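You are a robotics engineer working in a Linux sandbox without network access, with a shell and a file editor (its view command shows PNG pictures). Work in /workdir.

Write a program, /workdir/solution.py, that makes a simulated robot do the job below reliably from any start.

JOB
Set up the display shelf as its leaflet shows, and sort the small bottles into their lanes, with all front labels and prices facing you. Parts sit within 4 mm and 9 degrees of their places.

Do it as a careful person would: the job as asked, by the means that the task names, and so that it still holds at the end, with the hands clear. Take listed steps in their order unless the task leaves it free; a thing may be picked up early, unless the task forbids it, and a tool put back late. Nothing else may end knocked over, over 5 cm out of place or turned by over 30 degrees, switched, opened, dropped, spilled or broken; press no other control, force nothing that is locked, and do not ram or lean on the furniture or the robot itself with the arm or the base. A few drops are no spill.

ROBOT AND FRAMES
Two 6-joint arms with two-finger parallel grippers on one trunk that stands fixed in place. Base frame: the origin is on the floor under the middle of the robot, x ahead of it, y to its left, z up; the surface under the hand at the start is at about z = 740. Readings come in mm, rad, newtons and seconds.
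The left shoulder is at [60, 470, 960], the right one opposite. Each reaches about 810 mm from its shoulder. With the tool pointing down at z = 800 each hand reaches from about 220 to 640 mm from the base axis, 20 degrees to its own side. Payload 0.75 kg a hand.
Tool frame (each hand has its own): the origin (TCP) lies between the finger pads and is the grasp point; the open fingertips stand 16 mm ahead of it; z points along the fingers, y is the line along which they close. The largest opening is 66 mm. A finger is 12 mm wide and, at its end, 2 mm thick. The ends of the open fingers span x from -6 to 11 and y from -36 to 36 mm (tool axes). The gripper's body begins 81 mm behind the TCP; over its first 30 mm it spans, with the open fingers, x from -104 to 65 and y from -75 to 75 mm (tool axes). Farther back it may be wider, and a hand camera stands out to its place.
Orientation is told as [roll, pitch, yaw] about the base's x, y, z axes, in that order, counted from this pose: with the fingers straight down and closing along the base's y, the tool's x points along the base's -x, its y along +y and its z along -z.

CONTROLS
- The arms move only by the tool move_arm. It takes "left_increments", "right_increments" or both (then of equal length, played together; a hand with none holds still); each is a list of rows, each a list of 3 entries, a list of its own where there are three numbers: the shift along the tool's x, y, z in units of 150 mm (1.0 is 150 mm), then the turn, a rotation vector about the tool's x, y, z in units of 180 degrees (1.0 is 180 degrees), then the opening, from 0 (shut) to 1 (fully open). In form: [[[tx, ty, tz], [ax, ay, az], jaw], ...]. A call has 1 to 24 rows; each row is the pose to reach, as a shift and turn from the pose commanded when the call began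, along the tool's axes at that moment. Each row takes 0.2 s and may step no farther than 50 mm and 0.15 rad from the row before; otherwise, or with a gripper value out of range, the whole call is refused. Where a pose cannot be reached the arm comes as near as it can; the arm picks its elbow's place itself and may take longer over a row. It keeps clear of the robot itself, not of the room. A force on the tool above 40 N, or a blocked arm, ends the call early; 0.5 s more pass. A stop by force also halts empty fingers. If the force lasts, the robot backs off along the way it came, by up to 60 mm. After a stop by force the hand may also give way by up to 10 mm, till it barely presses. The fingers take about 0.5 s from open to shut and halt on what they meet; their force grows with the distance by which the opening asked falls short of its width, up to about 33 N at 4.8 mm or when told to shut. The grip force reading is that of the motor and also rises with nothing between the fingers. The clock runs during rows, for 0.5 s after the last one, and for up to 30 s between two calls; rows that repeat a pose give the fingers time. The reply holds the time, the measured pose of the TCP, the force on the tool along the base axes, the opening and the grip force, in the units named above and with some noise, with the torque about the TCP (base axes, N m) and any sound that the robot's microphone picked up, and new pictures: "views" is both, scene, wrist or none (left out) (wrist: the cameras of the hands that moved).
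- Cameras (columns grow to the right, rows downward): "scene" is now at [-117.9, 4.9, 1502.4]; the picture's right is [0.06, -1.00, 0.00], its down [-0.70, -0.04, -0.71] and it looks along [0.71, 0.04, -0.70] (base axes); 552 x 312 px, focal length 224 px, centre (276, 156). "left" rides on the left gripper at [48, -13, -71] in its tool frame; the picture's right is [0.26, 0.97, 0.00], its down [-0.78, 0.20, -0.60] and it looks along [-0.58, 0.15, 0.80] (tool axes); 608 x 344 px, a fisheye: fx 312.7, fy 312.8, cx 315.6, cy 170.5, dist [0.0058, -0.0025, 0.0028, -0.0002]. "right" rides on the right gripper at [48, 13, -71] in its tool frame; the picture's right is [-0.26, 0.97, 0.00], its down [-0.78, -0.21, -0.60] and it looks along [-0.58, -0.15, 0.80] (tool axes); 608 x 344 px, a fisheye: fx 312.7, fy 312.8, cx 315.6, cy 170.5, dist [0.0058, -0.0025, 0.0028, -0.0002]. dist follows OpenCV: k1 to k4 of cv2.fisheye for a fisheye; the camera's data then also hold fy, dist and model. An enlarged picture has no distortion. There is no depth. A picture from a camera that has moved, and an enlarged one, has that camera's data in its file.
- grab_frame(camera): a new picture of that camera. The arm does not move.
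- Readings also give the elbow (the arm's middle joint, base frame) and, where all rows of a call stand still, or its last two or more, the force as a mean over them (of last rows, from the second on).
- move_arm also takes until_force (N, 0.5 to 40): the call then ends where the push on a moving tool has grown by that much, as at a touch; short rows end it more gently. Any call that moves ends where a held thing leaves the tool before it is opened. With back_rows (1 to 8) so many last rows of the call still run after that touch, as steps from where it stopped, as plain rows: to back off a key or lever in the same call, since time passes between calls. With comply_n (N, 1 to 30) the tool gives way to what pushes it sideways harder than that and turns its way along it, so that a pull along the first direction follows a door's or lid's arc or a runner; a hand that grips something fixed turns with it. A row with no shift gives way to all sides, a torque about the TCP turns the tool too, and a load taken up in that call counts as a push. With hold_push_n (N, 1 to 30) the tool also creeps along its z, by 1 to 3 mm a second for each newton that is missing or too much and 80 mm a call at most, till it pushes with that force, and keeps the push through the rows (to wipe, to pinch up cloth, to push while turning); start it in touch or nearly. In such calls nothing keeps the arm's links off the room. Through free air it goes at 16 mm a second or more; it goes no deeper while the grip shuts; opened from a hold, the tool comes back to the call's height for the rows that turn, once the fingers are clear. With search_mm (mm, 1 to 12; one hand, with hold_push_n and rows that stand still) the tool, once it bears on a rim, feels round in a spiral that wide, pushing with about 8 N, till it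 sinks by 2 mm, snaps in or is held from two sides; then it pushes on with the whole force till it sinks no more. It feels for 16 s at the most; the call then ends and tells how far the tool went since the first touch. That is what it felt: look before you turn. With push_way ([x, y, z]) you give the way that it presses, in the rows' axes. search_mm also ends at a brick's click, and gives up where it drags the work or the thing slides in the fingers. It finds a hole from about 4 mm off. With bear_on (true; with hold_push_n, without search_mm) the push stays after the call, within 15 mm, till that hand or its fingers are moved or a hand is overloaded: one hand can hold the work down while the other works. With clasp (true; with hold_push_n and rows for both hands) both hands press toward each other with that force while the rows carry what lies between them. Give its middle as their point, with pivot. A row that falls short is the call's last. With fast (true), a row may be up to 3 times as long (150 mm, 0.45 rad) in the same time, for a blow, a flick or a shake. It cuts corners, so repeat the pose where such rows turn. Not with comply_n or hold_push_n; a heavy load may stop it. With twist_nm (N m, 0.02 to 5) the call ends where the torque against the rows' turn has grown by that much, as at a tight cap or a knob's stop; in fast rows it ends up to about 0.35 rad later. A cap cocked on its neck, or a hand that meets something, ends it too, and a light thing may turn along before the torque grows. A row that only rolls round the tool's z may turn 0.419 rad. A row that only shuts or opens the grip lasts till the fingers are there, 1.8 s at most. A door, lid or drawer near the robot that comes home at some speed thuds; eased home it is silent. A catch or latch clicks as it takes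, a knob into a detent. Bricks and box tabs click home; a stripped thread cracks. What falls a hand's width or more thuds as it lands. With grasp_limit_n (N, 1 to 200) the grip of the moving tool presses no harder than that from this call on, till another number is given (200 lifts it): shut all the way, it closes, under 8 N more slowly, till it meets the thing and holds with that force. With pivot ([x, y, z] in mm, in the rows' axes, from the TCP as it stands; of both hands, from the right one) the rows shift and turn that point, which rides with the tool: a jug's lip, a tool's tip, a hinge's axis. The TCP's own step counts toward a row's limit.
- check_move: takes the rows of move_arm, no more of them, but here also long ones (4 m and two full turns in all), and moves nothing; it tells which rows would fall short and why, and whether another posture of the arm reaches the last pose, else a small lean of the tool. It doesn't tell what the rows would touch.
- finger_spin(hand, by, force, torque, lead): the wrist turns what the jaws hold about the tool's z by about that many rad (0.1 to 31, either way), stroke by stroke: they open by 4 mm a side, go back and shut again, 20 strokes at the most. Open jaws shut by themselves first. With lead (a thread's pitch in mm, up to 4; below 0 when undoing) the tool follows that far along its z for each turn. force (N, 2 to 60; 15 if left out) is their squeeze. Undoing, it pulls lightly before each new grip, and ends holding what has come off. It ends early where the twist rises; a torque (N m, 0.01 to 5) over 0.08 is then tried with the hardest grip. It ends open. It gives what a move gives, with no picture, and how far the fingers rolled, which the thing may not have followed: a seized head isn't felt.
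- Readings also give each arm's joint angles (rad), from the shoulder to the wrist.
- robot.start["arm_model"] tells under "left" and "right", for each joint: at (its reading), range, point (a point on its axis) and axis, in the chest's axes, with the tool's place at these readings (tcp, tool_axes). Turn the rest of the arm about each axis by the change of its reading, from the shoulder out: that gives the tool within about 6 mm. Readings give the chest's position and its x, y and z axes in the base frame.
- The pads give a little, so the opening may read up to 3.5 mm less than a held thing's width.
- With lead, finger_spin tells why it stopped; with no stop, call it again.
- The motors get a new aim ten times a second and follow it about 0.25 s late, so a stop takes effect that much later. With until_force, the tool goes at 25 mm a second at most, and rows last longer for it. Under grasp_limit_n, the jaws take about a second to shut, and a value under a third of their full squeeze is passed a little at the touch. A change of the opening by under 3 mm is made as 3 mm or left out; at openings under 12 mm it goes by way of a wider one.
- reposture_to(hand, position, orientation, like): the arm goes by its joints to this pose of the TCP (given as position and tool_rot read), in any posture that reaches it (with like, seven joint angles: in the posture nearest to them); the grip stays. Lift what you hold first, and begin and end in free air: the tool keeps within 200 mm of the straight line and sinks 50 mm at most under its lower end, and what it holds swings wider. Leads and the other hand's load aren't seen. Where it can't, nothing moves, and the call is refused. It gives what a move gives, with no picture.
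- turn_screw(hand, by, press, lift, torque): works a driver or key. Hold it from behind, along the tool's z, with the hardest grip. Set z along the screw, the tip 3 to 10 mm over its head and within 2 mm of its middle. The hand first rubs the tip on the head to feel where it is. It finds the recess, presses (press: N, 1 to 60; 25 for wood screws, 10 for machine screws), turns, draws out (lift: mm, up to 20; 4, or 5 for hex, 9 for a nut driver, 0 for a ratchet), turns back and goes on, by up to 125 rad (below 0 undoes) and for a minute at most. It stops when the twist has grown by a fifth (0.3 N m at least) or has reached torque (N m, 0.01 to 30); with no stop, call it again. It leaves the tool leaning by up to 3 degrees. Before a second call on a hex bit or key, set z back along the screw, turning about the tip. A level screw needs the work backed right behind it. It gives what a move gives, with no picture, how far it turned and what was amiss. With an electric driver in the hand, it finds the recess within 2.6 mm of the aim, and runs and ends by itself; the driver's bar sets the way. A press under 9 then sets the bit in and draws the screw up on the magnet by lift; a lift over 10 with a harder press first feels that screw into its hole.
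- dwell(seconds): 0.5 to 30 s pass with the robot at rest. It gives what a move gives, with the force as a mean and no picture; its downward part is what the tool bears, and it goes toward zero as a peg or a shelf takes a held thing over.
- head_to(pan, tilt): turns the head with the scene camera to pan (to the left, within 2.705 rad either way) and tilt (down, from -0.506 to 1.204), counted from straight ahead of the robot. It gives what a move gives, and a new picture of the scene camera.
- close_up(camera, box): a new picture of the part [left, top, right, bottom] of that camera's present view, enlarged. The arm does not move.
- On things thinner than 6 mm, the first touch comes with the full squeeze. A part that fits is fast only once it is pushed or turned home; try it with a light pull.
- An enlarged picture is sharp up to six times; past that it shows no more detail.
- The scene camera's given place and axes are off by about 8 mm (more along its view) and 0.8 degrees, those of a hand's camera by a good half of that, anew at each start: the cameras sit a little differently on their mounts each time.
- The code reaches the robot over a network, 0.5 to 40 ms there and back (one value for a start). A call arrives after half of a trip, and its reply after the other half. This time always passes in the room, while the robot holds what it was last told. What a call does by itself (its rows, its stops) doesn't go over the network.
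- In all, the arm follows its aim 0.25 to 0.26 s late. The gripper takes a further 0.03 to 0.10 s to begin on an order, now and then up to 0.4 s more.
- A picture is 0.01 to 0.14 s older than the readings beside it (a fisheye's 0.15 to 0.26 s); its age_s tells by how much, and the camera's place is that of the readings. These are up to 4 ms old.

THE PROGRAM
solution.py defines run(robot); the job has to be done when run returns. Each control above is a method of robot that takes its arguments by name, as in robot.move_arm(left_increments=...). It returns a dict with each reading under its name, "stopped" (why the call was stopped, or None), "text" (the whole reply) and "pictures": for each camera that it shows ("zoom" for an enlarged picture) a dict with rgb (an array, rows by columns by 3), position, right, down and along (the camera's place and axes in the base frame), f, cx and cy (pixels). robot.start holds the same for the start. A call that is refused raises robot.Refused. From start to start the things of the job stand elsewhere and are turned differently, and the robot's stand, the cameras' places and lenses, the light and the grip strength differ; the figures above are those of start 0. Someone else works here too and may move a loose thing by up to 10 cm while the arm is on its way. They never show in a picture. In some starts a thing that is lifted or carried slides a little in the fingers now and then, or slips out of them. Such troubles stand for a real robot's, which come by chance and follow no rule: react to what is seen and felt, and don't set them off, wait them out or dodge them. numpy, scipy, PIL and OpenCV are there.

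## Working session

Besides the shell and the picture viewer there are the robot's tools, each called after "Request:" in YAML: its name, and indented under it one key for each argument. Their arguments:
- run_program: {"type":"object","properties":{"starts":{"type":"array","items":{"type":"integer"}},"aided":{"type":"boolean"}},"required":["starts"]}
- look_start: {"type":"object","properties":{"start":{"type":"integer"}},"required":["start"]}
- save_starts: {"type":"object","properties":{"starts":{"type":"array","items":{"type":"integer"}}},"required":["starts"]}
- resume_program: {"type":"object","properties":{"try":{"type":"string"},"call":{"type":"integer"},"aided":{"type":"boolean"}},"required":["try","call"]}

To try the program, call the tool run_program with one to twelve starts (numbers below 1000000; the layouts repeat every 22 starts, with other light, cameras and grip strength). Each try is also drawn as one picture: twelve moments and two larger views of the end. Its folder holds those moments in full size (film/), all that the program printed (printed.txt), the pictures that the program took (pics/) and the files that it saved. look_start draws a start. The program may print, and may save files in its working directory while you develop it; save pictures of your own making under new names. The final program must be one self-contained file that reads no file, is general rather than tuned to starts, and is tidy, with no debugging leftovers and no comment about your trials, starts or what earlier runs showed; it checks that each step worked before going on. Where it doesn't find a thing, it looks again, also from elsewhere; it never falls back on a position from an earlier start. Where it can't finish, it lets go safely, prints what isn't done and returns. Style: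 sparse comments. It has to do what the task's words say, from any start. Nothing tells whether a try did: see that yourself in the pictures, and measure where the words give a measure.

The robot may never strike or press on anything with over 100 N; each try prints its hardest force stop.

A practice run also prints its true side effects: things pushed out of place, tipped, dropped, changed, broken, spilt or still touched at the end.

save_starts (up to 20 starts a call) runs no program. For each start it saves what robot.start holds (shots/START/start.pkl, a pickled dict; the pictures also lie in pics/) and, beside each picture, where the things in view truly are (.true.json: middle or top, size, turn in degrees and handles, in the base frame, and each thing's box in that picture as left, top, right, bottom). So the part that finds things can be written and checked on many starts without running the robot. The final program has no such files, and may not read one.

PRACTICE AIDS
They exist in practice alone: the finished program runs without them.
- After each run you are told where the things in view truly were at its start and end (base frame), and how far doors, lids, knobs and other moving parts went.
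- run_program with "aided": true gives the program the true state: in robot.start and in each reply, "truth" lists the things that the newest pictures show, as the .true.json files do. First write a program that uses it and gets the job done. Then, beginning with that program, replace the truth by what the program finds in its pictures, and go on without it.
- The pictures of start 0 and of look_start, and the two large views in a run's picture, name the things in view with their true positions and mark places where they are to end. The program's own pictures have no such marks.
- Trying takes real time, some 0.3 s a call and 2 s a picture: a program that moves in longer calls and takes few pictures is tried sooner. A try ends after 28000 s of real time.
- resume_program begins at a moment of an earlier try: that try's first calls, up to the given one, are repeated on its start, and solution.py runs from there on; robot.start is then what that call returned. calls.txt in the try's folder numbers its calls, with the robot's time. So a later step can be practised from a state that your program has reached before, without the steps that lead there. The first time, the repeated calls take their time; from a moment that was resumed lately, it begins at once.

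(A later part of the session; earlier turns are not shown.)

```bash
cd /workdir && cat src/g_job.py
```

```text
# ---------------------------------------------------------------- handling

SLIDE, CREEP = spread(1, 0.1, 7, 0.1, 3, 0.2), spread(0.3, 0.1, 0.7, 0.12, 0.5, 0.15)
LENGTHWISE = [(pose(y=y), 0.001 * abs(y)) for y in range(-25, 26, 5)]


def grip_axes(part):
    """A frame between the pads, in a held part's axes: y is across the pads and z is the way that it would slide."""
    down = -part.parent.T[2, :3]
    return inv(part.local) @ pose(*PADS) @ about("y", np.arctan2(down[0], down[2]))


def barely_held(part):
    return apply(inv(part.local), PADS)[2] > (part.shape.high[2] - 1 if part.kind.flat else part.kind.cap[2] + 9)


def wander(part):
    """How a part may be off when it is left alone: a plate within its slot's plane, a bottle on its floor."""
    if part.fallen:
        return spread(4, 3, 3, 1.5, 6, 3) if part.kind.flat else spread(3, 3, 3, 1.5, 1.5, 3)
    if part.kind.flat:
        return spread(2, 6, 4, 2, 12, 0.8) if part.astray else spread(0.3, 2, 2, 1.5, 0.7, 0.2)
    return spread(2, 2, 0.3, 0.5, 0.5, 3)


def holding_at(part, seat, offset):
    """The hand's pose that has a held part at an offset from its seat.

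    A plate's free end keeps off the slot's end. A bottle is aimed short, as the arm gives outward on setting it down.
    """
    hold = inv(part.local)
    if part.kind.flat:
        return seat.at(offset) @ pose(y=np.clip(hold[1, 3] / 130, -0.8, 0.8)) @ hold
    return pose(*0.7 * unit((part.parent.base.T - seat.T)[:2, 3])) @ seat.at(offset) @ hold


def sits(part, seat, distance, degrees):
    middle = pose(z=part.shape.high[2] / 2)
    off, angle = apart(part.T @ middle, seat.T @ middle)
    return off < distance and angle < degrees * DEG


def pinched(kind, local):
    """A part's pose in the hand, once the fingers have centred it and squared it to their pads."""
    if kind.flat:
        across = local[:3, 2 if by_edges(kind, inv(local)) else 0]
        pivot = PADS - across * np.dot(PADS - apply(local, kind.shape.corners.mean(0)), across)
        turn = np.cross(across, (0, np.sign(across[1]), 0))
    else:
        pivot, turn = apply(local, kind.cap), np.cross(local[:3, 2], local[:3, 2] * (1, 0, 1))
    return pose(*pivot * (1, 0, 1), turn=turn) @ pose(*-pivot) @ local


def hover(part, hand):
    """The hand's pose lifted till its fingertips are clear of a part, or drawn back from a plate that leans."""
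    way = -hand[:3, 2] if part.kind.flat and (part.fallen or part.held) else np.eye(3)[2]
    tips = (apply(hand, finger_shape(0).edges[:, 0]) @ way).min()
    return pose(*way * np.clip((apply(part.T, part.shape.skin) @ way).max() + 14 - tips, 25, 70)) @ hand


class Handler:
    """Moves the hands, and picks up and puts down parts."""

    def __init__(self, site):
        self.site, self.arms, self.resting = site, site.arms, set()

    def clear_view(self):
        for arm in self.arms:
            here = arm.hand.T[:2, 3]
            arm.go(pose(*here - 80 * unit(here - arm.shoulder[:2, 3]), 1080) @ DOWN, free=False)
            arm.go(arm.rest, free=False)
            arm.anchor()
            self.resting.add(arm)

    def travel(self, arm, goal, margins=(18, 10, 4)):
        """Moves a hand to a pose. The other arm gets out of the way, unless it holds something."""
        other, = (other for other in self.arms if other is not arm)
        if goal is not arm.rest:
            if not other.held:
                self.rest(other)
            self.resting.discard(arm)
        in_the_way = [(other.hand.shape, other.hand.T), *other.bodies()] if other.held else []
        relief = Relief(self.site.things(arm.held), in_the_way)
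        points = laden(arm.held.kind, inv(arm.held.local)) if arm.held else arm.hand.shape.skin
        for margin in margins:
            path = find_path(arm, arm.hand.T, goal, points, relief, margin)
            if path:
                for waypoint in legs(arm, path + [goal]):
                    arm.go(waypoint, 1.0 if margin > 15 else 0.5)
                return
        raise Trouble(f"the {arm.side} hand has no free way")

    def rest(self, *arms):
        for arm in arms:
            if arm not in self.resting:
                self.travel(arm, arm.rest)
                arm.anchor()
                self.resting.add(arm)

    def calibrate(self, arm):
        """Looks at the fingers and the shelf from several postures, which shows the arm's and its camera's errors."""
        site, side = self.site, np.sign(arm.shoulder[1, 3])
        views = [(-70, 110, 190, 0, -5), (-10, 170, 160, -70, 0), (-60, 40, 150, 25, 0), (-70, 120, 110, -40, 25),
                 (-40, 130, 130, -20, -15), (-90, 150, 170, -30, 10), (-50, 90, 210, 10, 0)]
        seen = 0
        for x, y, z, spin, tilt in views:
            goal = site.fixtures["shelf"].T @ pose(x, side * y, z) @ about("z", side * spin * DEG)
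            goal = goal @ about("y", -tilt * DEG) @ DOWN
            for _ in range(8):
                if arm.solve(goal[None])[1][0] < 0.12:
                    away = unit(goal[:3, 3] - arm.shoulder[:3, 3])
                    goal[:3, :3] = pose(turn=np.cross(away, (0, 0, 0.12)))[:3, :3] @ goal[:3, :3]
                    goal[:2, 3] -= 12 * away[:2]
            margin = 25 if seen else 45
            goals = raised(goal, range(0, 100, 10))
            free = Relief(site.things()).admits(arm, goals, arm.hand.shape.skin, margin)
            if not free.any():
                continue
            self.travel(arm, goals[free.argmax()], (margin, margin - 8))
            shot = site.hand_shot(arm)
            fingers = fit(shot, [arm.hand], lambda: [(arm.hand.shape, arm.hand.T)], 0.5) or 0
            seen += (site.fit(shot, site.landmarks(), 0.6) or 0) >= 0.6 and fingers >= 0.5
            if seen == 4:
                return
        if seen < 2:
            raise Trouble(f"the {arm.side} hand's camera does not find the shelf")

    def settle(self, arm, goal, points, tolerance, tries=5):
        """Corrects the hand till these points of it are where the goal has them; height counts less."""
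        for _ in range(tries):
            off = norm((apply(goal, points) - apply(arm.hand.T, points)) * (1, 1, 0.45), axis=-1).max()
            if off < tolerance and apart(goal, arm.hand.T)[1] < 1.5 * DEG:
                break
            arm.go(goal, 0.35)

    def misses(self, arm, part, *leeway):
        """Looks at a part with the head's and the hand's camera; tells whether it is missing where it should show."""
        shots = [self.site.scene_shot(part), self.site.hand_look(arm)]
        return self.site.spot(shots[::-1] if part.fallen else shots, part, *leeway) is False

    def advance(self, hop):
        if hop.end is not None:
            move = self.hand_over if hop.part.held else self.slide if hop.part.kind.flat else self.drag
            move(hop.arm, hop.part, hop.grasp, hop.end)
        elif hop.arm.held is None:
            self.pick(hop.arm, hop.part, hop.grasp, hop.hold)
        elif hangs_over(hop.part, hop.seat) or self.carry(hop.arm, hop.seat):
            self.put(hop.arm, hop.seat)

    def reach(self, arm, part, grasp, opening):
        """Puts the open fingers round a part, unless a closer look calls for a new plan."""
        planned, arm.opening = part.T @ grasp, opening
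        arm.picks.append(planned)
        self.travel(arm, hover(part, planned))
        part.loosen(wander(part) if part.fallen else spread(0.5, 0.5, 0.1, 0.1, 0.1, 0.3))
        if self.misses(arm, part, wander(part) if part.astray else spread(3, 3, 0.1, 0.1, 0.1, 4)):
            self.site.forget(part)
            raise Trouble(f"the {part.name} is not where it was")
        distance, angle = apart(part.T @ grasp, planned)
        if distance > (4 if part.fallen else 8) or angle > 10 * DEG:
            return False
        self.settle(arm, hover(part, part.T @ grasp), (0, 0, 10), 3.0)
        self.settle(arm, part.T @ grasp, (0, 0, 10), 1.5, 2 if part.fallen else 5)
        return True

    def drag(self, arm, part, grasp, end):
        """Pulls a lying bottle along by its body."""
        if self.reach(arm, part, grasp, FULL_OPENING):
            try:
                arm.grip(30, 15)
                arm.go(end @ grasp, 0.2, free=False)
            finally:
                part.reset(arm.hand.T @ inv(grasp), wander(part))
                arm.grip(FULL_OPENING)
            arm.go(hover(part, arm.hand.T), 0.2, free=False)

    def slide(self, arm, part, grasp, end):
        """Pulls a lying plate along under the fingertips."""
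        if self.reach(arm, part, grasp, 16):
            pressing, shift = pose(z=-7) @ part.T @ grasp, ((end - part.T) @ upper_face(part))[:3, 3]
            arm.go(pressing, 0.15, free=False)
            arm.go(pose(*shift) @ pressing, 0.15, free=False)
            part.reset(end, wander(part))
            arm.go(pose(z=30) @ arm.hand.T, 0.2, free=False)

    def hand_over(self, taker, part, grasp, offer):
        giver, = (arm for arm in self.arms if arm is not taker)
        self.travel(giver, offer @ inv(part.local))
        self.look_at_held(giver)
        if self.grab(taker, part, grasp):
            giver.held = None
            self.back_off(giver, part)
            self.rest(giver)
            self.look_at_held(taker)

    def feel_for_edges(self, arm, part, grasp):
        """Grips a lying plate with the fingertips on its support, or higher if they meet that instead."""
        for depth in (1, -1.5):
            arm.go(part.T @ grasp @ pose(z=depth), 0.15, free=False)
            if arm.squeeze(width_in(part.kind, grasp)):
                return True
            arm.grip(approach_opening(part.kind, grasp))
        return False

    def grab(self, arm, part, grasp):
        """Closes the fingers on a part, unless a closer look calls for a new plan."""
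        kind = part.kind
        if not self.reach(arm, part, grasp, approach_opening(kind, grasp)):
            return False
        try:
            if not (self.feel_for_edges(arm, part, grasp) if by_edges(kind, grasp) else arm.squeeze(kind.thickness)):
                raise Trouble(f"the fingers missed the {part.name}")
        except Trouble:
            self.back_off(arm, part)
            self.site.forget(part)
            raise
        arm.held, part.origin, part.astray = part, self.site.seat_under(part), False
        part.reset(pinched(kind, inv(arm.hand.T) @ part.T), np.zeros(6), arm.hand)
        part.loosen(spread(1, 0.6, 1, 0.7, 1.5, 0.4 if kind.flat else 1.5), inv(part.local))
        return True

    def pick(self, arm, part, grasp, hold):
        off_its_slot = part.astray and part.kind.flat
        if not self.grab(arm, part, grasp):
            return
        if hold is not None:
            self.swing_up(arm, hold)
        arm.go(pose(z=30) @ arm.hand.T, 0.25, free=False)
        self.look_at_held(arm)
        if barely_held(part) and not off_its_slot:
            self.put(arm, part.origin)

    def swing_up(self, arm, hold):
        """Raises a fallen bottle in a grip so light that it turns upright between the pads."""
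        part = arm.held
        poses, grasps = swing(part.T, inv(part.local), hold)
        part.origin = Seat(None, pose(z=self.site.floor_at(part.T) - part.T[2, 3]) @ upright(part.T),
                           TABLE_APPROACH, BOTTLE_PLAY)
        forces = [3, 5, 8]
        arm.squeeze(part.kind.thickness, forces.pop())
        for T, grasp in zip(poses[1:], grasps[1:]):
            arm.go(T @ grasp, 0.3, free=False)
            self.find_swung(arm)
            while forces and lean_of(part.T) > lean_of(T) + 14 * DEG:
                arm.squeeze(part.kind.thickness, forces.pop())
                self.find_swung(arm)
        arm.squeeze(part.kind.thickness)

    def find_swung(self, arm):
        """Finds how far a held part has turned between the pads, or a plate has slid along them."""
        site, part = self.site, arm.held
        shots, axes = [site.scene_shot(part, border=40), site.hand_look(arm)], grip_axes(part)
        part.loosen(SLIDE if part.kind.flat else spread(1, 0.1, 2, 1, 7, 2), axes)
        turns = [(axes @ about("y", angle) @ inv(axes), 0.15 * abs(angle)) for angle in np.arange(-45, 46, 15) * DEG]
        site.best_move(shots, part, turns + (LENGTHWISE if part.kind.flat else []))

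    def look_at_held(self, arm):
        part = arm.held
        part.loosen(CREEP * (1 if part.kind.flat else 2), grip_axes(part))
        if arm.width < arm.opening + 0.8 or self.misses(arm, part, SLIDE, grip_axes(part), 0.3):
            raise Trouble(f"the {part.name} is not seen in the fingers")

    def carry(self, arm, seat):
        """Brings a held part over a seat; tells whether it still sits in the fingers as was thought."""
        part, held = arm.held, arm.held.local
        for margin in (18, 12, 8):
            path = carry_path(arm, part.kind, arm.hand.T, inv(held), seat, Relief(self.site.things(part)), margin)
            for waypoint in legs(arm, path or []):
                arm.go(waypoint, 0.7 if margin > 10 else 0.4)
                self.look_at_held(arm)
                if apart(held, part.local)[0] > 6 or apart(held, part.local)[1] > 8 * DEG:
                    return False
            if path:
                return part.kind.flat or part.kind.round or not self.site.turns_round(part)
        raise Trouble(f"there is no free way for the {part.name}")

    def put(self, arm, seat):
        """Lines a held part up and lowers it. A plate that does not go in is tried a little to each side."""
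        part = arm.held
        allowed = np.array((3.5, 7, 3.5) if part.kind.flat else (1.8, 1.8, 4.5) if seat.holder else (9, 9, 4.5))
        way_in = seat.approach[1:][-2 if hangs_over(part, seat) else 0:]
        nudges = [(0, 0), (0, 1.5), (0, -1.5), (-2, 0), (2, 0), (0, 3), (0, -3)] if part.kind.flat else 5 * [(0, 0)]
        for attempt, nudge in enumerate(nudges):
            shift = np.abs(seat.local[:3, :2]) @ nudge
            for offset in seat.approach[-2:] if attempt else way_in:
                self.line_up(arm, seat, shift + offset, 2.0)
                self.look_at_held(arm)
                self.line_up(arm, seat, shift + offset, 1.0 if offset is seat.approach[-1] else 2.0)
            slack = min(attempt, 4) * np.array((0.4, 0.4, 0.7 if part.kind.flat else 0.4))
            if (self.lower(arm, seat, shift) < allowed + slack).all():
                return self.release(arm, seat)
            arm.go(pose(z=seat.approach[-2][2] - foot_error(part, seat)[:, 2].min()) @ arm.hand.T, 0.25, free=False)
            part.loosen(spread(0.7, 0.1, 2, 0.3, 2.5, 0.2), grip_axes(part))
            self.look_at_held(arm)
        raise Trouble(f"the {part.name} does not go into its place")

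    def line_up(self, arm, seat, offset, tolerance):
        part = arm.held
        self.settle(arm, holding_at(part, seat, offset), apply(part.local, foot_of(part)), tolerance, 7)

    def lower(self, arm, seat, shift):
        """Lowers a held part in stages till it holds the hand back; gives how far it then is off its seat."""
        part, left, aim = arm.held, seat.approach[-1][2], 0
        for _ in range(7):
            aim = max(left - 12, aim - 4 if aim < 0 else -4)
            goal = holding_at(part, seat, shift + (0, 0, aim))
            arm.go(goal, 0.15, free=False)
            lag = (arm.hand.T - goal)[2, 3]
            if aim > 10:
                self.look_at_held(arm)
            left = foot_error(part, seat)[:, 2].mean()
            if lag > 10.5 or (lag > 3 and left < (2 if part.kind.flat else 4.5)):
                break
        self.look_at_held(arm)
        error = foot_error(part, seat)
        return np.r_[np.abs(error[:, :2]).max(0), max(left, *error[:, 2])]

    def release(self, arm, seat):
        part, arm.held = arm.held, None
        base = np.eye(4) if seat.holder is None else seat.holder.T
        part.reset(inv(base) @ part.T, spread(1.5, 1.5, 1.5, 2, 2, 2), seat.holder)
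        part.pin(seat.holder, seat.local, seat.play)
        if seat.holder is self.site.fixtures["shelf"]:
            self.site.shelved.add(part.kind)
        arm.go(arm.hand.T, free=False)
        self.back_off(arm, part)
        if self.misses(arm, part, wander(part)):
            self.site.forget(part)
            raise Trouble(f"the {part.name} did not stay where it was put")

    def back_off(self, arm, part):
        above = part.shape.skin[part.shape.skin[:, 2] > apply(inv(part.T) @ arm.hand.T, PADS)[2]]
        width = 2 * np.abs(apply(inv(arm.hand.T) @ part.T, above)[:, 1]).max(initial=arm.width / 2)
        arm.grip(np.clip(width + (8 if part.kind.flat else 14), approach_opening(part.kind), FULL_OPENING))
        arm.go(hover(part, arm.hand.T), 0.35)

    def let_go(self, arm):
        part, arm.held = arm.held, None
        part.reset(part.T, UPRIGHT)
        self.back_off(arm, part)


def legs(arm, path):
    return [waypoint for last, waypoint in zip([arm.hand.T] + path, path) if not np.allclose(last, waypoint, atol=1e-3)]


# ---------------------------------------------------------------- the job

def both_ways(kind, seats):
    return [seat.turned(angle) for seat in seats for angle in (0, np.pi)[:1 + kind.reversible]]


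@dataclass(eq=False)
class Step:
    kind: Kind
    seat: Seat
    place: str
    part: Part = None

    @property
    def stage(self):
        return "bottles" if not self.kind.flat else "tickets" if self.kind in TICKETS else self.kind.name

    def met_by(self, part, distance, degrees):
        seats = both_ways(self.kind, [self.seat])
        return not part.astray and any(sits(part, seat, distance, degrees) for seat in seats)

    def blocked_by(self, part):
        """Whether a bottle stands in the lane in front of this step's place, or one of another kind on it."""
        if self.kind.flat or part.kind.flat or part.held:
            return False
        (x, y), (depth, lane) = (inv(self.seat.holder.T) @ part.T)[:2, 3], self.seat.local[:2, 3]
        return 0 < x < depth + (-30 if part.kind is self.kind else 30) and abs(y - lane) < LANE / 2


class Job:
    def __init__(self, robot):
        self.site = Site(robot)
        self.arms, self.handler, self.steps = self.site.arms, Handler(self.site), []

    def run(self):
        self.handler.clear_view()
        complete = self.site.search(self.site.overview())
        if "shelf" not in self.site.fixtures or self.site.order is None:
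            complete = self.look_around()
        if "shelf" not in self.site.fixtures or self.site.order is None:
            raise Trouble("the shelf or its leaflet is not to be found")
        for arm in self.arms:
            self.handler.calibrate(arm)
        if not complete:
            self.look_around()
        self.steps = self.leaflet_steps()
        for _ in range(2 * len(self.steps)):
            if self.pending():
                step = self.pending()[0]
                self.do(step)
                if all(other.stage != step.stage for other in self.pending()):
                    self.review()

    def pending(self):
        return [step for step in self.steps if not step.part]

    def leaflet_steps(self):
        """Within each of the leaflet's steps the place farthest from the stock comes first."""
        site, shelf = self.site, self.site.fixtures["shelf"]
        dividers = [Step(DIVIDER, site.slots(DIVIDER)[lane], f"right of lane {lane + 1}") for lane in range(3)]
        guard = [Step(GUARD, site.slots(GUARD)[0], "in its slot")]
        tickets, bottles = [], []
        for lane, k in enumerate(site.order):
            tickets.append(Step(TICKETS[k], site.slots(TICKETS[k])[lane], f"at lane {lane + 1}"))
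            for x, row in zip(BOTTLE_XS, ("back", "middle", "front")):
                seat = Seat(shelf, pose(x, LANES[lane], DECK) @ pose(*BOTTLES[k].origin), LANE_APPROACH, BOTTLE_PLAY)
                bottles.append(Step(BOTTLES[k], seat, f"in the {row} of lane {lane + 1}"))
        for group, name in ((dividers, "divider stand"), (tickets, "ticket stand")):
            group.sort(key=lambda step: -apart(step.seat.T, site.fixtures.get(name, shelf).T)[0])
        return dividers + guard + tickets + bottles

    def relays(self, part):
        """Free seats where a part can be set down for a new grip: slots for plates, bare table for bottles."""
        site = self.site
        if part.kind.flat:
            aim = self.pending()[0].seat
            seats = site.slots(part.kind) + site.slots(GUARD)[:part.kind is DIVIDER]
            seats = [seat for seat in seats if site.is_free(seat.T, part) and apart(seat.T, aim.T)[0] > 15]
            return both_ways(part.kind, seats)
        places = np.array([pose(*place) for place in site.bare]).reshape(-1, 4, 4)
        places = places[Relief(site.things(part)).clears(places, np.array([(0, 0, 61)]), 60)]
        chosen = {norm(places[:, :2, 3] - (290, y), axis=1).argmin() for y in (-160, 0, 160) if len(places)}
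        places = [places[k] @ turn for k in chosen for turn in turns_on(0, range(0, 360, 30))]
        places += [part.origin.T] if part.held else []
        return [Seat(None, place, TABLE_APPROACH, BOTTLE_PLAY) for place in places]

    def plan(self, part, goals=None, without=None):
        """The next hop toward the goals or, without goals, onto any relay seat."""
        relays, relief, eye = self.relays(part), Relief(self.site.things(part, without)), self.site.camera.T[:3, 3]
        if part.fallen and not part.kind.flat:
            return cheapest([plan_raising(self.arms, part, relief, eye), plan_dragging(self.arms, part, relief)])
        if goals is None:
            goals, relays = relays, []
        if not goals:
            return None
        seats = [(seat, 0) for seat in goals] + [(seat, 4) for seat in relays]
        if part.held and by_edges(part.kind, inv(part.local)):
            return plan_handover(self.arms, self.carrier(), part, inv(part.local), seats, relief, eye)
        hop = plan_hop(self.arms, part, goals, relays, relief, eye) if part.held or abs(part.T[2, 0]) < 0.94 else None
        if not hop and part.fallen and abs(part.T[2, 0]) > 0.6:
            return (plan_lifting(self.arms, part, seats, relief, eye)
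                    or plan_sliding(self.arms, part, self.site.floor_at(part.T), relief))
        return hop

    def choose(self, step, parts):
        """The next hop. Bottles in front of the place are taken out first, and so are neighbours that hem a part in."""
        arm, goals = self.carrier(), both_ways(step.kind, [step.seat])
        ahead = list(filter(step.blocked_by, self.site.parts))
        if arm:
            if ahead or arm.held.kind is not step.kind or not self.site.is_free(step.seat.T, arm.held):
                goals = [seat for seat in self.relays(arm.held) if apart(seat.T, arm.held.origin.T)[0] > 60]
            return self.plan(arm.held, goals)
        if ahead:
            parts, goals = [max(ahead, key=lambda part: apart(part.T, step.seat.T)[0])], None
        parts = [part for part in parts if step.met_by(part, 30, 360)] or parts
        for astray in (True, False):
            hop = cheapest(self.plan(part, goals) for part in parts if part.astray == astray)
            if hop:
                return hop
        pairs = [(part, other) for part in parts for other in self.loose() if 0 < apart(part.T, other.T)[0] < 180]
        freeing = [other for part, other in pairs if self.plan(part, goals, other)]
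        return cheapest(map(self.plan, freeing or [other for part, other in pairs if not part.kind.flat]))

    def loose(self):
        return [part for part in self.site.parts if all(part is not step.part for step in self.steps)]

    def carrier(self):
        return next((arm for arm in self.arms if arm.held), None)

    def do(self, step):
        """Works on a step through its troubles, unless an earlier step turns out to be undone.

        After every second trouble the part is gripped anew.
        """
        for arm in self.arms:
            arm.picks.clear()
        for attempt in range(8):
            try:
                if attempt:
                    self.recover()
                if step is not self.pending()[0]:
                    return
                if attempt % 2 == 0:
                    self.set_aside()
                return self.bring(step)
            except Trouble as trouble:
                print(f"Trouble: {trouble}.")
        raise Trouble(f"the {step.kind.name} does not get {step.place}")

    def bring(self, step):
        """Plans and makes one move after another till a part sits in the step's place."""
        for moves in range(16):
            allowed = 3.5 if step.kind.flat else min(1.9 + 0.07 * moves, 2.8)
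            parts = [] if self.carrier() else [part for part in self.loose() if part.kind is step.kind]
            step.part = next((part for part in parts if step.met_by(part, allowed, 6)), None)
            if step.part:
                return
            hop = self.choose(step, parts)
            if not hop:
                break
            for other in self.steps:
                if other.part is hop.part:
                    other.part = None
            self.handler.advance(hop)
        raise Trouble(f"no {step.kind.name} can be brought {step.place}")

    def set_aside(self):
        """Puts what a hand holds on a relay seat."""
        for _ in range(4):
            hop = self.carrier() and self.plan(self.carrier().held)
            if hop:
                self.handler.advance(hop)

    def recover(self):
        """Feels whether a held part is still there; with empty hands, checks everything."""
        arm = self.carrier()
        if arm:
            part = arm.held
            if arm.squeeze(width_in(part.kind, inv(part.local))):
                return self.handler.find_swung(arm)
            part.astray = True
            try:
                self.handler.let_go(arm)
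                self.handler.rest(arm)
            finally:
                self.site.forget(part)
        self.review()
        if self.site.lost:
            raise Trouble(f"the {next(iter(self.site.lost)).name} has fallen and is not to be found")

    def review(self):
        """Checks every part with the arms out of the way, and searches for those that are gone."""
        site = self.site
        self.handler.rest(*self.arms)
        waiting = list(site.parts)
        while waiting:
            group = [part for part in waiting if apart(part.T, waiting[0].T)[0] < 220]
            shot = site.scene_shot(*group)
            for part in group:
                waiting.remove(part)
                if part.astray or site.spot([shot], part, wander(part)) is False:
                    site.forget(part)
        for step in self.steps:
            if step.part not in site.parts or not step.met_by(step.part, 5 if step.kind.flat else 3, 7.5):
                step.part = None
        if any(map(site.lacks, STOCK)):
            self.look_around()

    def look_around(self):
        """Searches with the head's camera, and then with the hands' cameras from above."""
        site = self.site
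        self.handler.rest(*self.arms)
        if site.search(site.overview(), bool(self.steps)):
            return True
        spots = [(np.clip(x - 70, 260, 460), np.copysign(np.clip(abs(y), 160, 420), y), 0, -9)
                 for x, y in site.lost.values()]
        for side in (1, -1):
            spots += [(480, side * 420, 0, 6), (440, side * 200, side * -40, 6), (280, side * 300, 0, 6)]
        for x, y, spin, tilt in spots:
            arm = self.arms[int(y < 0)]
            self.handler.travel(arm, pose(x, y, 1040) @ about("z", spin * DEG) @ about("y", tilt * DEG) @ DOWN)
            if site.search(site.hand_look(arm), bool(self.steps)):
                return True
        return False

    def leave(self):
        """Sets down what a hand still holds, as low as it can, and clears the hands."""
        for arm in self.arms:
            if arm.held:
                part = arm.held
                lower = raised(arm.hand.T, range(0, -300, -3))
                points = np.vstack([arm.hand.shape.skin, apply(part.local, part.shape.skin)])
                free = Relief(self.site.things(part)).admits(arm, lower, points, 0)
                arm.go(lower[max(free.argmin() - 1, 0)], 0.3, free=False)
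                self.handler.let_go(arm)
        self.handler.rest(*self.arms)


def run(robot):
    job = Job(robot)
    for stage in (job.run, job.set_aside, job.leave):
        try:
            stage()
        except (Trouble, robot.Refused, np.linalg.LinAlgError) as trouble:
            print(f"Stopped: {trouble}.")
    undone = [f"the {step.kind.name} {step.place}" for step in job.pending()] if job.steps else ["the whole job"]
    print(f"Not done: {', '.join(undone)}." if undone else "The display is set up.")
```

```bash
cd /workdir && cat src/f_site.py
```

```text
# ---------------------------------------------------------------- what stands where

UPRIGHT = spread(1, 1, 0.02, 0.005, 0.005, 1)
SLOT_PLAY, BOTTLE_PLAY = spread(0.7, 0.7, 0.2, 0.1, 3, 0.6), spread(300, 300, 0.3, 0.1, 0.1, 300)
SLOT_APPROACH, TABLE_APPROACH = [(0, 0, 30), (0, 0, 17)], [(0, 0, 30), (0, 0, 6)]
LANE_APPROACH = [(-25, -10, 75), (-5, 0, 66), (-5, 0, 19), (0, 0, 17), (0, 0, 4)]
SHELF_SLOTS = {
    "divider stand": ([pose(DIVIDER_X, y - LANE / 2, DECK) @ about("z", np.pi / 2) for y in LANES[:-1]],
                      [(-5, 0, 46), (-4, 0, 16), (-0.5, 0, 15)]),
    "guard stand": ([pose(0, 0, DECK)], [(-3, 0, 72), (-1, 0, 42), (0, 0, 29)]),
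    "ticket stand": ([pose(TICKET_X, y, DECK) for y in LANES], SLOT_APPROACH)}
ROUND_TURNS = np.arange(-180, 180, 1.5) * DEG


class Part(Frame):
    """A loose thing of the job. Its doubt is how unsure the turn of a round one is.

    It is astray from its falling till it is gripped again.
    """

    def __init__(self, belief, kind, local, sigma, parent=None):
        super().__init__(belief, local, sigma, parent, kind.shape, kind.name)
        self.kind, self.doubt, self.origin, self.astray = kind, np.pi, None, False

    @property
    def held(self):
        return isinstance(self.parent, Hand)

    @property
    def fallen(self):
        return not self.held and lean_of(self.T) > (25 if self.kind.flat else 16) * DEG


def turns_on(z, degrees):
    return [pose(z=z) @ about("z", angle * DEG) for angle in degrees]


def half_turn(shape, axis):
    return pose(z=shape.high[2] / 2) @ about(axis, np.pi) @ pose(z=-shape.high[2] / 2)


def inside_any(things, shape, T):
    middle = apply(T, shape.corners.mean(0))
    spots = [(apply(inv(thing.T), middle), thing.shape) for thing in things]
    return any(((spot > other.low - 8) & (spot < other.high + 8)).all() for spot, other in spots)


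class Site:
    """The estimate of the work place, and the looks that keep it up to date."""

    def __init__(self, robot):
        self.robot, self.belief = robot, Belief()
        self.arms = [Arm(robot, side, self.belief) for side in ("left", "right")]
        self.lenses = dict(robot.start["pictures"], **robot.head_to(pan=0.08, tilt=0.82)["pictures"])
        self.camera = Frame(self.belief, camera_pose(self.lenses["scene"]), spread(6, 6, 10, 0.6, 0.6, 0.6),
                            name="scene")
        self.platform = Frame(self.belief, pose(z=TABLE_Z), UPRIGHT * (9, 1, 1, 1, 1, 0.7), None, PLATFORM, "platform")
        self.fixtures, self.parts = {"platform": self.platform}, []
        self.order, self.bare, self.shelved, self.lost = None, [], set(), {}

    def things(self, *but):
        return [thing for thing in [*self.fixtures.values(), *self.parts] if thing not in but]

    def bodies(self, camera, but=None):
        found = [(thing.shape, thing.T) for thing in self.things(but)]
        for arm in self.arms:
            found += [(arm.hand.shape, arm.hand.T)] + ([] if camera is arm.camera else arm.bodies())
        return found

    def landmarks(self):
        return [fixture for name, fixture in self.fixtures.items() if name == "shelf" or name in STANDS]

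    def lacks(self, kind):
        return STOCK.count(kind) - sum(part.kind is kind for part in self.parts)

    def forget(self, part):
        """Gives up a part's estimate, unless it is in a hand. The last place of one that is astray is kept."""
        if not part.held:
            self.parts.remove(part)
            if part.astray:
                self.lost[part.kind] = part.T[:2, 3]

    def slots(self, kind):
        """The seats that take a kind of plate: those of the shelf, from the left, then those of its stand."""
        name = next(name for name in STANDS if kind in STANDS[name][2])
        places, approach = SHELF_SLOTS[name]
        seats = [Seat(self.fixtures.get("shelf"), place, approach, SLOT_PLAY) for place in places]
        seats += [Seat(self.fixtures.get(name), pose(x, y, STAND_FLOOR), SLOT_APPROACH, SLOT_PLAY)
                  for x, y in STANDS[name][3]]
        return [seat for seat in seats if seat.holder]

    def seat_under(self, part):
        if not part.kind.flat:
            return Seat(part.parent, part.local, TABLE_APPROACH, BOTTLE_PLAY)
        seats = [seat.turned(angle) for seat in self.slots(part.kind) for angle in (0, np.pi)]
        return min(seats, key=lambda seat: np.dot((1, 20), apart(seat.T, part.T)))

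    def is_free(self, T, but=None):
        return all(apart(part.T, T)[0] > 15 for part in self.parts if part is not but)

    def close_up(self, camera, box):
        picture = self.robot.close_up(camera=camera.name, box=[int(round(side)) for side in box])["pictures"]["zoom"]
        return Shot(picture, camera)

    def scene_box(self, points):
        whole = Shot(self.lenses["scene"], self.camera)
        pixels = whole.pixels(apply(inv(self.camera.T), points))
        size = whole.size * np.clip((np.ptp(pixels, axis=0) / whole.size).max(), 1 / 6, 1)
        return np.clip((pixels.min(0) + pixels.max(0) - size) / 2, 0, whole.size - size), size

    def scene_shot(self, *things, border=12):
        points = np.vstack([apply(thing.T, thing.shape.skin[::3]) for thing in things])
        corner, size = self.scene_box(np.vstack([points + border, points - border]))
        self.camera.loosen(spread(0.08, 0.08, 0.15, 0.006, 0.006, 0.006))
        return self.close_up(self.camera, np.r_[corner, corner + size])

    def closer(self, view, thing, border=25):
        return self.scene_shot(thing, border=border) if view.camera is self.camera else view

    def hand_shot(self, arm):
        """A wide view past the fingers; the pause lets the camera's delay pass."""
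        time.sleep(0.25)
        lens = self.lenses[arm.side]
        box = np.array([-0.74, -0.32, 0.74, -0.14]) * lens["f"] + 2 * [lens["cx"], lens["cy"]]
        return self.close_up(arm.camera, box)

    def hand_look(self, arm):
        """A hand's picture, after it has corrected that hand's pose by the landmarks in it."""
        shot = self.hand_shot(arm)
        if self.landmarks():
            self.fit(shot, self.landmarks(), 0.55)
        return shot

    def overview(self):
        """One picture of the whole table, joined from four enlarged ones."""
        corner, size = self.scene_box(np.array(list(itertools.product((300, 760), (-480, 660), (720, 930)))))
        tiles = [self.close_up(self.camera, np.r_[corner + size * 0.49 * at, corner + size * (0.51 + 0.49 * at)])
                 for at in np.array([(0, 0), (1, 0), (0, 1), (1, 1)])]
        first = tiles[0]
        joined = np.full((*(first.size[::-1] * 1.94).astype(int), 3), np.nan, np.float32)
        for tile in tiles:
            scale = first.f / tile.f
            placed = cv2.warpAffine(tile.rgb, np.c_[np.eye(2) * scale, first.centre - tile.centre * scale],
                                    joined.shape[1::-1], borderValue=3 * [np.nan])
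            both = np.isfinite(joined + placed)
            joined = np.where(np.isnan(joined), placed * (joined[both].sum() + 1) / (placed[both].sum() + 1), joined)
        cx, cy = first.centre + 0.5
        return Shot(dict(rgb=np.nan_to_num(joined), f=first.f, cx=cx, cy=cy), self.camera)

    def fit(self, shot, things, least=0.45):
        return fit(shot, things, lambda: self.bodies(shot.camera), least)

    def surface(self, shot, part):
        return shot.surface([(part.shape, part.T)] + self.bodies(shot.camera, part))

    def spot(self, shots, part, wider, centre=np.eye(4), least=0.45):
        """Fits a part to pictures, if need be ever farther from its estimate. None means that it is hidden."""
        before, best, kept, fallen = self.belief.save(), 0.0, None, part.fallen
        for reach, needed in ((0, least), (1, 0.55), (3, 0.6)):
            part.loosen(wider * reach, centre)
            shares = [share for share in [self.fit(shot, [part], 0.52) for shot in shots] if share is not None]
            if not reach:
                views = len(shares)
            if not views:
                return None
            share = sum(shares) / max(views, len(shares))
            if self.is_free(part.T, part) and (fallen or not part.fallen) and share > max(needed, best + 0.03 * reach):
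                best, kept = share, self.belief.save()
            self.belief.restore(before)
            if best > 0.92 - 0.2 * reach:
                break
        if kept:
            self.belief.restore(kept)
            for shot in shots if part.kind.round else []:
                self.read_label(shot, part)
        return bool(kept)

    def best_move(self, shots, part, moves):
        """Moves a part's estimate by that one of some moves after which it fits best, less the move's toll."""
        before = self.belief.save()
        outcomes = [(0.4 * len(shots), before)]
        for move, toll in moves:
            part.local = part.local @ move
            outcomes.append((sum(self.fit(shot, [part], 0.5) or 0 for shot in shots) - toll, self.belief.save()))
            self.belief.restore(before)
        self.belief.restore(max(outcomes, key=lambda outcome: outcome[0])[1])

    def read_label(self, shot, part):
        """Turns a round bottle's estimate as its label shows, weighed against what was known."""
        points, tone = self.surface(shot, part)
        square = (unit(points * (1, 1, 0)) * unit(apply(inv(part.T), shot.camera.T[:3, 3]) - points)).sum(1) > 0.2
        odds = label_odds(part.shape, points[square], tone[square], ROUND_TURNS)
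        odds *= np.exp(-0.5 * (ROUND_TURNS / part.doubt) ** 2) + 1e-4
        turn = ROUND_TURNS[odds.argmax()]
        part.move(about("z", turn))
        part.doubt = max(np.sqrt(np.average(2 - 2 * np.cos(ROUND_TURNS - turn), weights=odds)), 4 * DEG)

    def turns_round(self, part):
        """Turns an oblong bottle's estimate half round if its edges and colours both fit better so; tells if it did."""
        shot, before, fits = self.scene_shot(part), self.belief.save(), []
        half = pose(*part.kind.cap) @ about("z", np.pi) @ pose(*-part.kind.cap)
        for turn in (np.eye(4), half):
            part.move(turn)
            fits.append((self.fit(shot, [part], 0.3) or 0, -colour_misfit(part.shape, *self.surface(shot, part))))
            self.belief.restore(before)
        better = (np.subtract(fits[1], fits[0]) > (0, 0.06)).all()
        if better:
            part.move(half)
        return better

    def read_price(self, shot, ticket, axis):
        """Turns a ticket's estimate round an axis unless its printed side is where the picture has it."""
        points, tone = self.surface(shot, ticket)
        price = tone[(np.abs(points[:, 1:] - (0, 23.5)) < (24, 7.5)).all(1)].mean(1)
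        if len(price) > 30 and (price.std() > 0.15) != (apply(inv(ticket.T), shot.camera.T[:3, 3])[0] < 0):
            ticket.move(half_turn(ticket.shape, axis))

    def search(self, view, upset=False):
        """Looks in a view for all that is not found yet; tells whether everything now is."""
        if "shelf" not in self.fixtures:
            self.find_fixture(view, "shelf", SHELF, range(-42, 43, 3))
        if "leaflet" not in self.fixtures:
            self.find_leaflet(view)
        if upset:
            self.find_bottles(view, 0.76)
        places = self.fallen_places(view) if upset else []
        self.find_fallen(view, places, 0.75)
        self.find_bottles(view, 0.66, 0.56)
        self.find_fallen(view, places, 0.68)
        for name, (_, _, kinds, _) in STANDS.items():
            if any(map(self.lacks, kinds)):
                self.find_stand(view, name)
                self.find_plates(view, kinds, self.fixtures.get(name))
                if self.shelved.intersection(kinds):
                    self.find_plates(view, kinds, self.fixtures["shelf"])
        if view.camera is self.camera:
            self.fit(view, [self.platform], 0.3)
            self.find_bare_table(view)
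        elif upset:
            self.find_strays(view)
        self.lost = {kind: place for kind, place in self.lost.items() if self.lacks(kind)}
        return {"shelf", "leaflet"} <= set(self.fixtures) and not any(map(self.lacks, STOCK))

    def find_fixture(self, view, name, shape, degrees):
        """Adds a fixture at the best fitting of the places that look like it; gives the picture that confirms it."""
        places = [T for _, T in detect(view, shape, turns_on(TABLE_Z, degrees), 25)
                  if not inside_any(self.fixtures.values(), shape, T)]
        before, best = self.belief.save(), (0.3, None)
        fixture = self.fixtures[name] = Frame(self.belief, np.eye(4), UPRIGHT, None, shape, name)
        start = self.belief.save()
        for T in places[:6]:
            fixture.reset(T, UPRIGHT * (12, 12, 1, 1, 1, 6))
            share = self.fit(view, [fixture], 0.3) or 0
            if share > best[0] + 0.05:
                best = share, self.belief.save()
            self.belief.restore(start)
        if best[1]:
            self.belief.restore(best[1])
            fixture.loosen(UPRIGHT)
            shot = self.closer(view, fixture)
            if (self.fit(shot, [fixture]) or 0) > 0.6:
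                return shot
        del self.fixtures[name]
        return self.belief.restore(before)

    def find_leaflet(self, view):
        """Finds the leaflet, and reads the order of the lanes from its plan."""
        shot = self.find_fixture(view, "leaflet", LEAFLET, range(-30, 31, 3))
        if shot:
            page = inv(shot.camera.T) @ self.fixtures["leaflet"].T @ LEAFLET_PAGE
            cell = np.array([(0, y, z + row) for y in range(-8, 9) for z in range(-5, 6) for row in PLAN_ROWS])
            lanes = [shot.colours(shot.pixels(apply(page, cell + (0, y, 0)))).mean(0) for y in PLAN_LANES]
            tops = [np.average([colour for _, colour in kind.shape.lofts[:2]], 0, (3, 1)) for kind in BOTTLES]
            misses = log_colour(np.array(lanes))[:, None] - log_colour(np.array(tops))
            self.order = linear_sum_assignment(misses.var(2) + 0.1 * misses.mean(2) ** 2)[1]

    def find_stand(self, view, name):
        """Searches for a stand, unless it still is where it was."""
        (_, _, kinds, slots), stand = STANDS[name], self.fixtures.get(name)
        if stand:
            if (self.fit(self.closer(view, stand), [stand]) or 1) > 0.4:
                return
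            self.parts = [part for part in self.parts if part.parent is not stand]
            del self.fixtures[name]
        bare = stand_shape(*STANDS[name])
        plates = [loft for x, y in slots for loft in moved(kinds[0].shape.lofts, x, y, STAND_FLOOR)]
        full = self.lacks(kinds[0]) == len(slots)
        filled = Shape(*bare.lofts, *((rings, colour if full else None) for rings, colour in plates), slack=bare.slack)
        if self.find_fixture(view, name, filled, np.arange(-90, 90, 500 / bare.high[1])):
            self.fixtures[name].shape = bare

    def find_plates(self, view, kinds, holder):
        """Tries the missing ones of these kinds in a holder's free slots, matched to them by colour."""
        missing = [kind for kind in dict.fromkeys(kinds) if kind not in self.lost for _ in range(self.lacks(kind))]
        seats = [seat for seat in self.slots(kinds[0]) if seat.holder is holder and self.is_free(seat.T)]
        shot = missing and seats and self.closer(view, holder, 55)
        while missing and seats:
            bodies = [(kinds[0].shape, seat.T) for seat in seats]
            faces = [shot.surface([body] + bodies + self.bodies(shot.camera)) for body in bodies]
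            pairs = linear_sum_assignment([[colour_misfit(kind.shape, *face) for kind in missing] for face in faces])
            parts = [Part(self.belief, missing[k], seats[at].local, SLOT_PLAY, holder) for at, k in zip(*pairs)]
            seats = [seat for at, seat in enumerate(seats) if at not in pairs[0]]
            self.parts += parts
            for part in parts:
                if not self.spot([shot], part, SLOT_PLAY):
                    self.parts.remove(part)
                    continue
                missing.remove(part.kind)
                if part.kind in TICKETS:
                    self.read_price(shot, part, "z")

    def find_strays(self, view):
        """Looks for missing plates, however they lie, in a hand's picture from above and in one of the head."""
        x, y, _ = view.middle()
        spots = np.mgrid[x - 120:x + 210:4, y - 260:y + 260:4, TABLE_Z + 2:TABLE_Z + 62:4].reshape(3, -1).T
        corner, size = self.scene_box(spots)
        for kind in (kind for kind in STOCK if kind.flat and self.lacks(kind)):
            shots = [view, self.close_up(self.camera, np.r_[corner, corner + size])]
            odds = [evidence(shot, self.bodies(shot.camera), kind.shape.lofts[0][1]) for shot in shots]
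            turns = [np.eye(4), half_turn(kind.shape, "y")][:1 + (kind is DIVIDER)]
            poses = [T @ turn for T in stray_poses(shots, odds, kind.shape, spots) for turn in turns]
            part = self.try_part(view, kind, poses, spread(4, 4, 4, 4, 9, 4), 0.7, shots[1])
            if part and np.mean([np.percentile(seen(apply(part.T, kind.shape.skin)), 65) for seen in odds]) < 0.1:
                self.parts.remove(part)
            elif part:
                part.astray = True
                if kind in TICKETS:
                    facing = max(shots, key=lambda shot: abs(unit(apply(inv(part.T), shot.camera.T[:3, 3]))[0]))
                    self.read_price(facing, part, "y")

    def find_bottles(self, view, *shares):
        """Adds the standing bottles that fit with these shares of their edges, and a tray under each new group."""
        known, rests = len(self.parts), turns_on(TABLE_Z + TRAY_FLOOR, range(0, 360, 30))
        places = [(kind, *at) for kind in filter(self.lacks, BOTTLES) for at in detect(view, kind.shape, rests, 5)]
        for least in shares:
            for kind, _, T in sorted(places, key=lambda place: -place[1]):
                if self.lacks(kind) and not inside_any(self.parts, kind.shape, T):
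                    poses = [T @ turn for turn in turns_on(0, (0,) if kind.round else range(0, 360, 60))]
                    self.try_part(view, kind, poses, spread(7, 7, 0.5, 0.02, 0.02, 1 if kind.round else 18), least)
        found = self.parts[known:]
        for part in found:
            group = [other for other in found if apart(other.T, part.T)[0] < 220]
            if len(group) > 4 and not inside_any(self.fixtures.values(), TRAY, part.T):
                feet = np.array([other.T[:2, 3] for other in group])
                across = np.linalg.svd(feet - feet.mean(0))[2][1]
                T = pose(*feet.mean(0), TABLE_Z) @ about("z", np.arctan2(across[1], across[0]))
                tray = Frame(self.belief, T, UPRIGHT * (5, 5, 1, 1, 1, 3), None, TRAY, f"tray {len(self.fixtures)}")
                self.fixtures[tray.name] = tray
                self.fit(self.closer(view, tray), [tray], 0.3)
        for part in found:
            self.parts.remove(part)
            turns = turns_on(self.floor_at(part.T) - part.T[2, 3], (0,) if part.kind.round else (0, 180))
            self.try_part(view, part.kind, [part.T @ turn for turn in turns], spread(4, 4, 0.5, 0.02, 0.02, 6), 0.5)

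    def fallen_places(self, view):
        """The places that look most like a missing bottle that lies or leans."""
        places = []
        for kind in filter(self.lacks, BOTTLES):
            shape = kind.shape
            leans = [about("y", lean * DEG) @ pose(z=-shape.high[2] / 2) for lean in np.linspace(-90, 90, 9) if lean]
            rests = [turn @ T for T in leans
                     for turn in turns_on(TABLE_Z - apply(T, shape.skin)[:, 2].min(), range(0, 360, 12))]
            found = [at for at in detect(view, shape, rests, 200) if not inside_any(self.parts, shape, at[1])]
            found.sort(key=lambda at: -at[0] * self.likelihood(view, kind, at[1]))
            places += [(kind, T) for _, T in found[:12]]
        return places

    def likelihood(self, view, kind, T):
        """A place counts less before known bodies, still less behind them, and far from where the part was lost."""
        points = apply(inv(view.camera.T) @ T, kind.shape.skin[::7])
        depth, _, owner = view.cast(view.pixels(points), self.bodies(view.camera))
        away = norm(T[:2, 3] - self.lost.get(kind, T[:2, 3]))
        return (1 - 0.4 * np.mean((owner >= 0) * (1 + (depth < points[:, 2])))) * np.exp(-away / 700)

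    def find_fallen(self, view, places, least):
        for kind, T in places:
            if self.lacks(kind) and not inside_any(self.parts, kind.shape, T):
                poses = [T @ turn for turn in turns_on(0, (0,) if kind.round else range(0, 360, 90))]
                part = self.try_part(view, kind, poses, spread(9, 9, 9, 9, 9, 1 if kind.round else 20), least)
                if part and (lean_of(part.T) < 4 * DEG or self.mostly_hidden(view, part)):
                    self.parts.remove(part)
                elif part:
                    part.astray = True
                    self.ground(part, view.camera.T[:3, 3])

    def mostly_hidden(self, view, part):
        return len(self.surface(view, part)[0]) < 0.4 * len(view.surface([(part.shape, part.T)])[0])

    def ground(self, part, eye):
        """Levels an estimate that is nearly level, and shifts it along the line of sight onto what is under it."""
        T, lean = part.T, lean_of(part.T)
        if 86 * DEG < lean < 95 * DEG:
            T = between(upright(T), T, [90 * DEG / lean])[0]
        poses = np.array([pose(*unit(eye - T[:3, 3]) * step) @ T for step in range(-10, 26)])
        clear = Relief(self.fixtures.values()).clears(poses, part.shape.skin, 0)
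        part.reset(poses[clear.argmax()] if clear.any() else T, spread(0.5, 0.5, 0.5, 0.5, 0.5, 2))

    def floor_at(self, T):
        for fixture in self.fixtures.values():
            spot, shape = (inv(fixture.T) @ T)[:2, 3], fixture.shape
            if shape in (TRAY, SHELF) and ((spot > shape.low[:2]) & (spot < shape.high[:2])).all():
                return TABLE_Z + (TRAY_FLOOR if shape is TRAY else DECK)
        return TABLE_Z

    def try_part(self, view, kind, poses, sigma, least, *other_views):
        """Adds a part at the best of some rough poses, if enough of its edges show there."""
        before = self.belief.save()
        part = Part(self.belief, kind, poses[0], sigma)
        self.parts.append(part)
        shot, outcomes = self.closer(view, part), []
        start = self.belief.save()
        for T in poses:
            part.reset(T, 0 * sigma)
            part.loosen(sigma, pose(z=kind.shape.high[2] / 2))
            share = np.mean([self.fit(picture, [part]) or 0 for picture in (shot, *other_views)])
            if share > least and not inside_any(self.parts[:-1], kind.shape, part.T):
                misfit = colour_misfit(kind.shape, *self.surface(shot, part))
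                outcomes.append((share - 0.5 * misfit, self.belief.save()))
            self.belief.restore(start)
        if not outcomes:
            self.parts.remove(part)
            return self.belief.restore(before)
        self.belief.restore(max(outcomes, key=lambda outcome: outcome[0])[1])
        if kind.round:
            self.read_label(shot, part)
        return part

    def find_bare_table(self, view):
        """Places before the shelf that show the table's wood all round."""
        places = np.array(list(itertools.product(range(230, 351, 20), range(-300, 301, 20), [TABLE_Z])))
        patch = np.array(list(itertools.product(range(-40, 41, 10), range(-40, 41, 10), [0])))
        pixels = view.pixels(apply(inv(view.camera.T), places[:, None] + patch))
        wood = likeness(view.colours(pixels, balanced(view.rgb)), WOOD) > 0.15
        self.bare = places[wood.mean(1) > 0.9]
```

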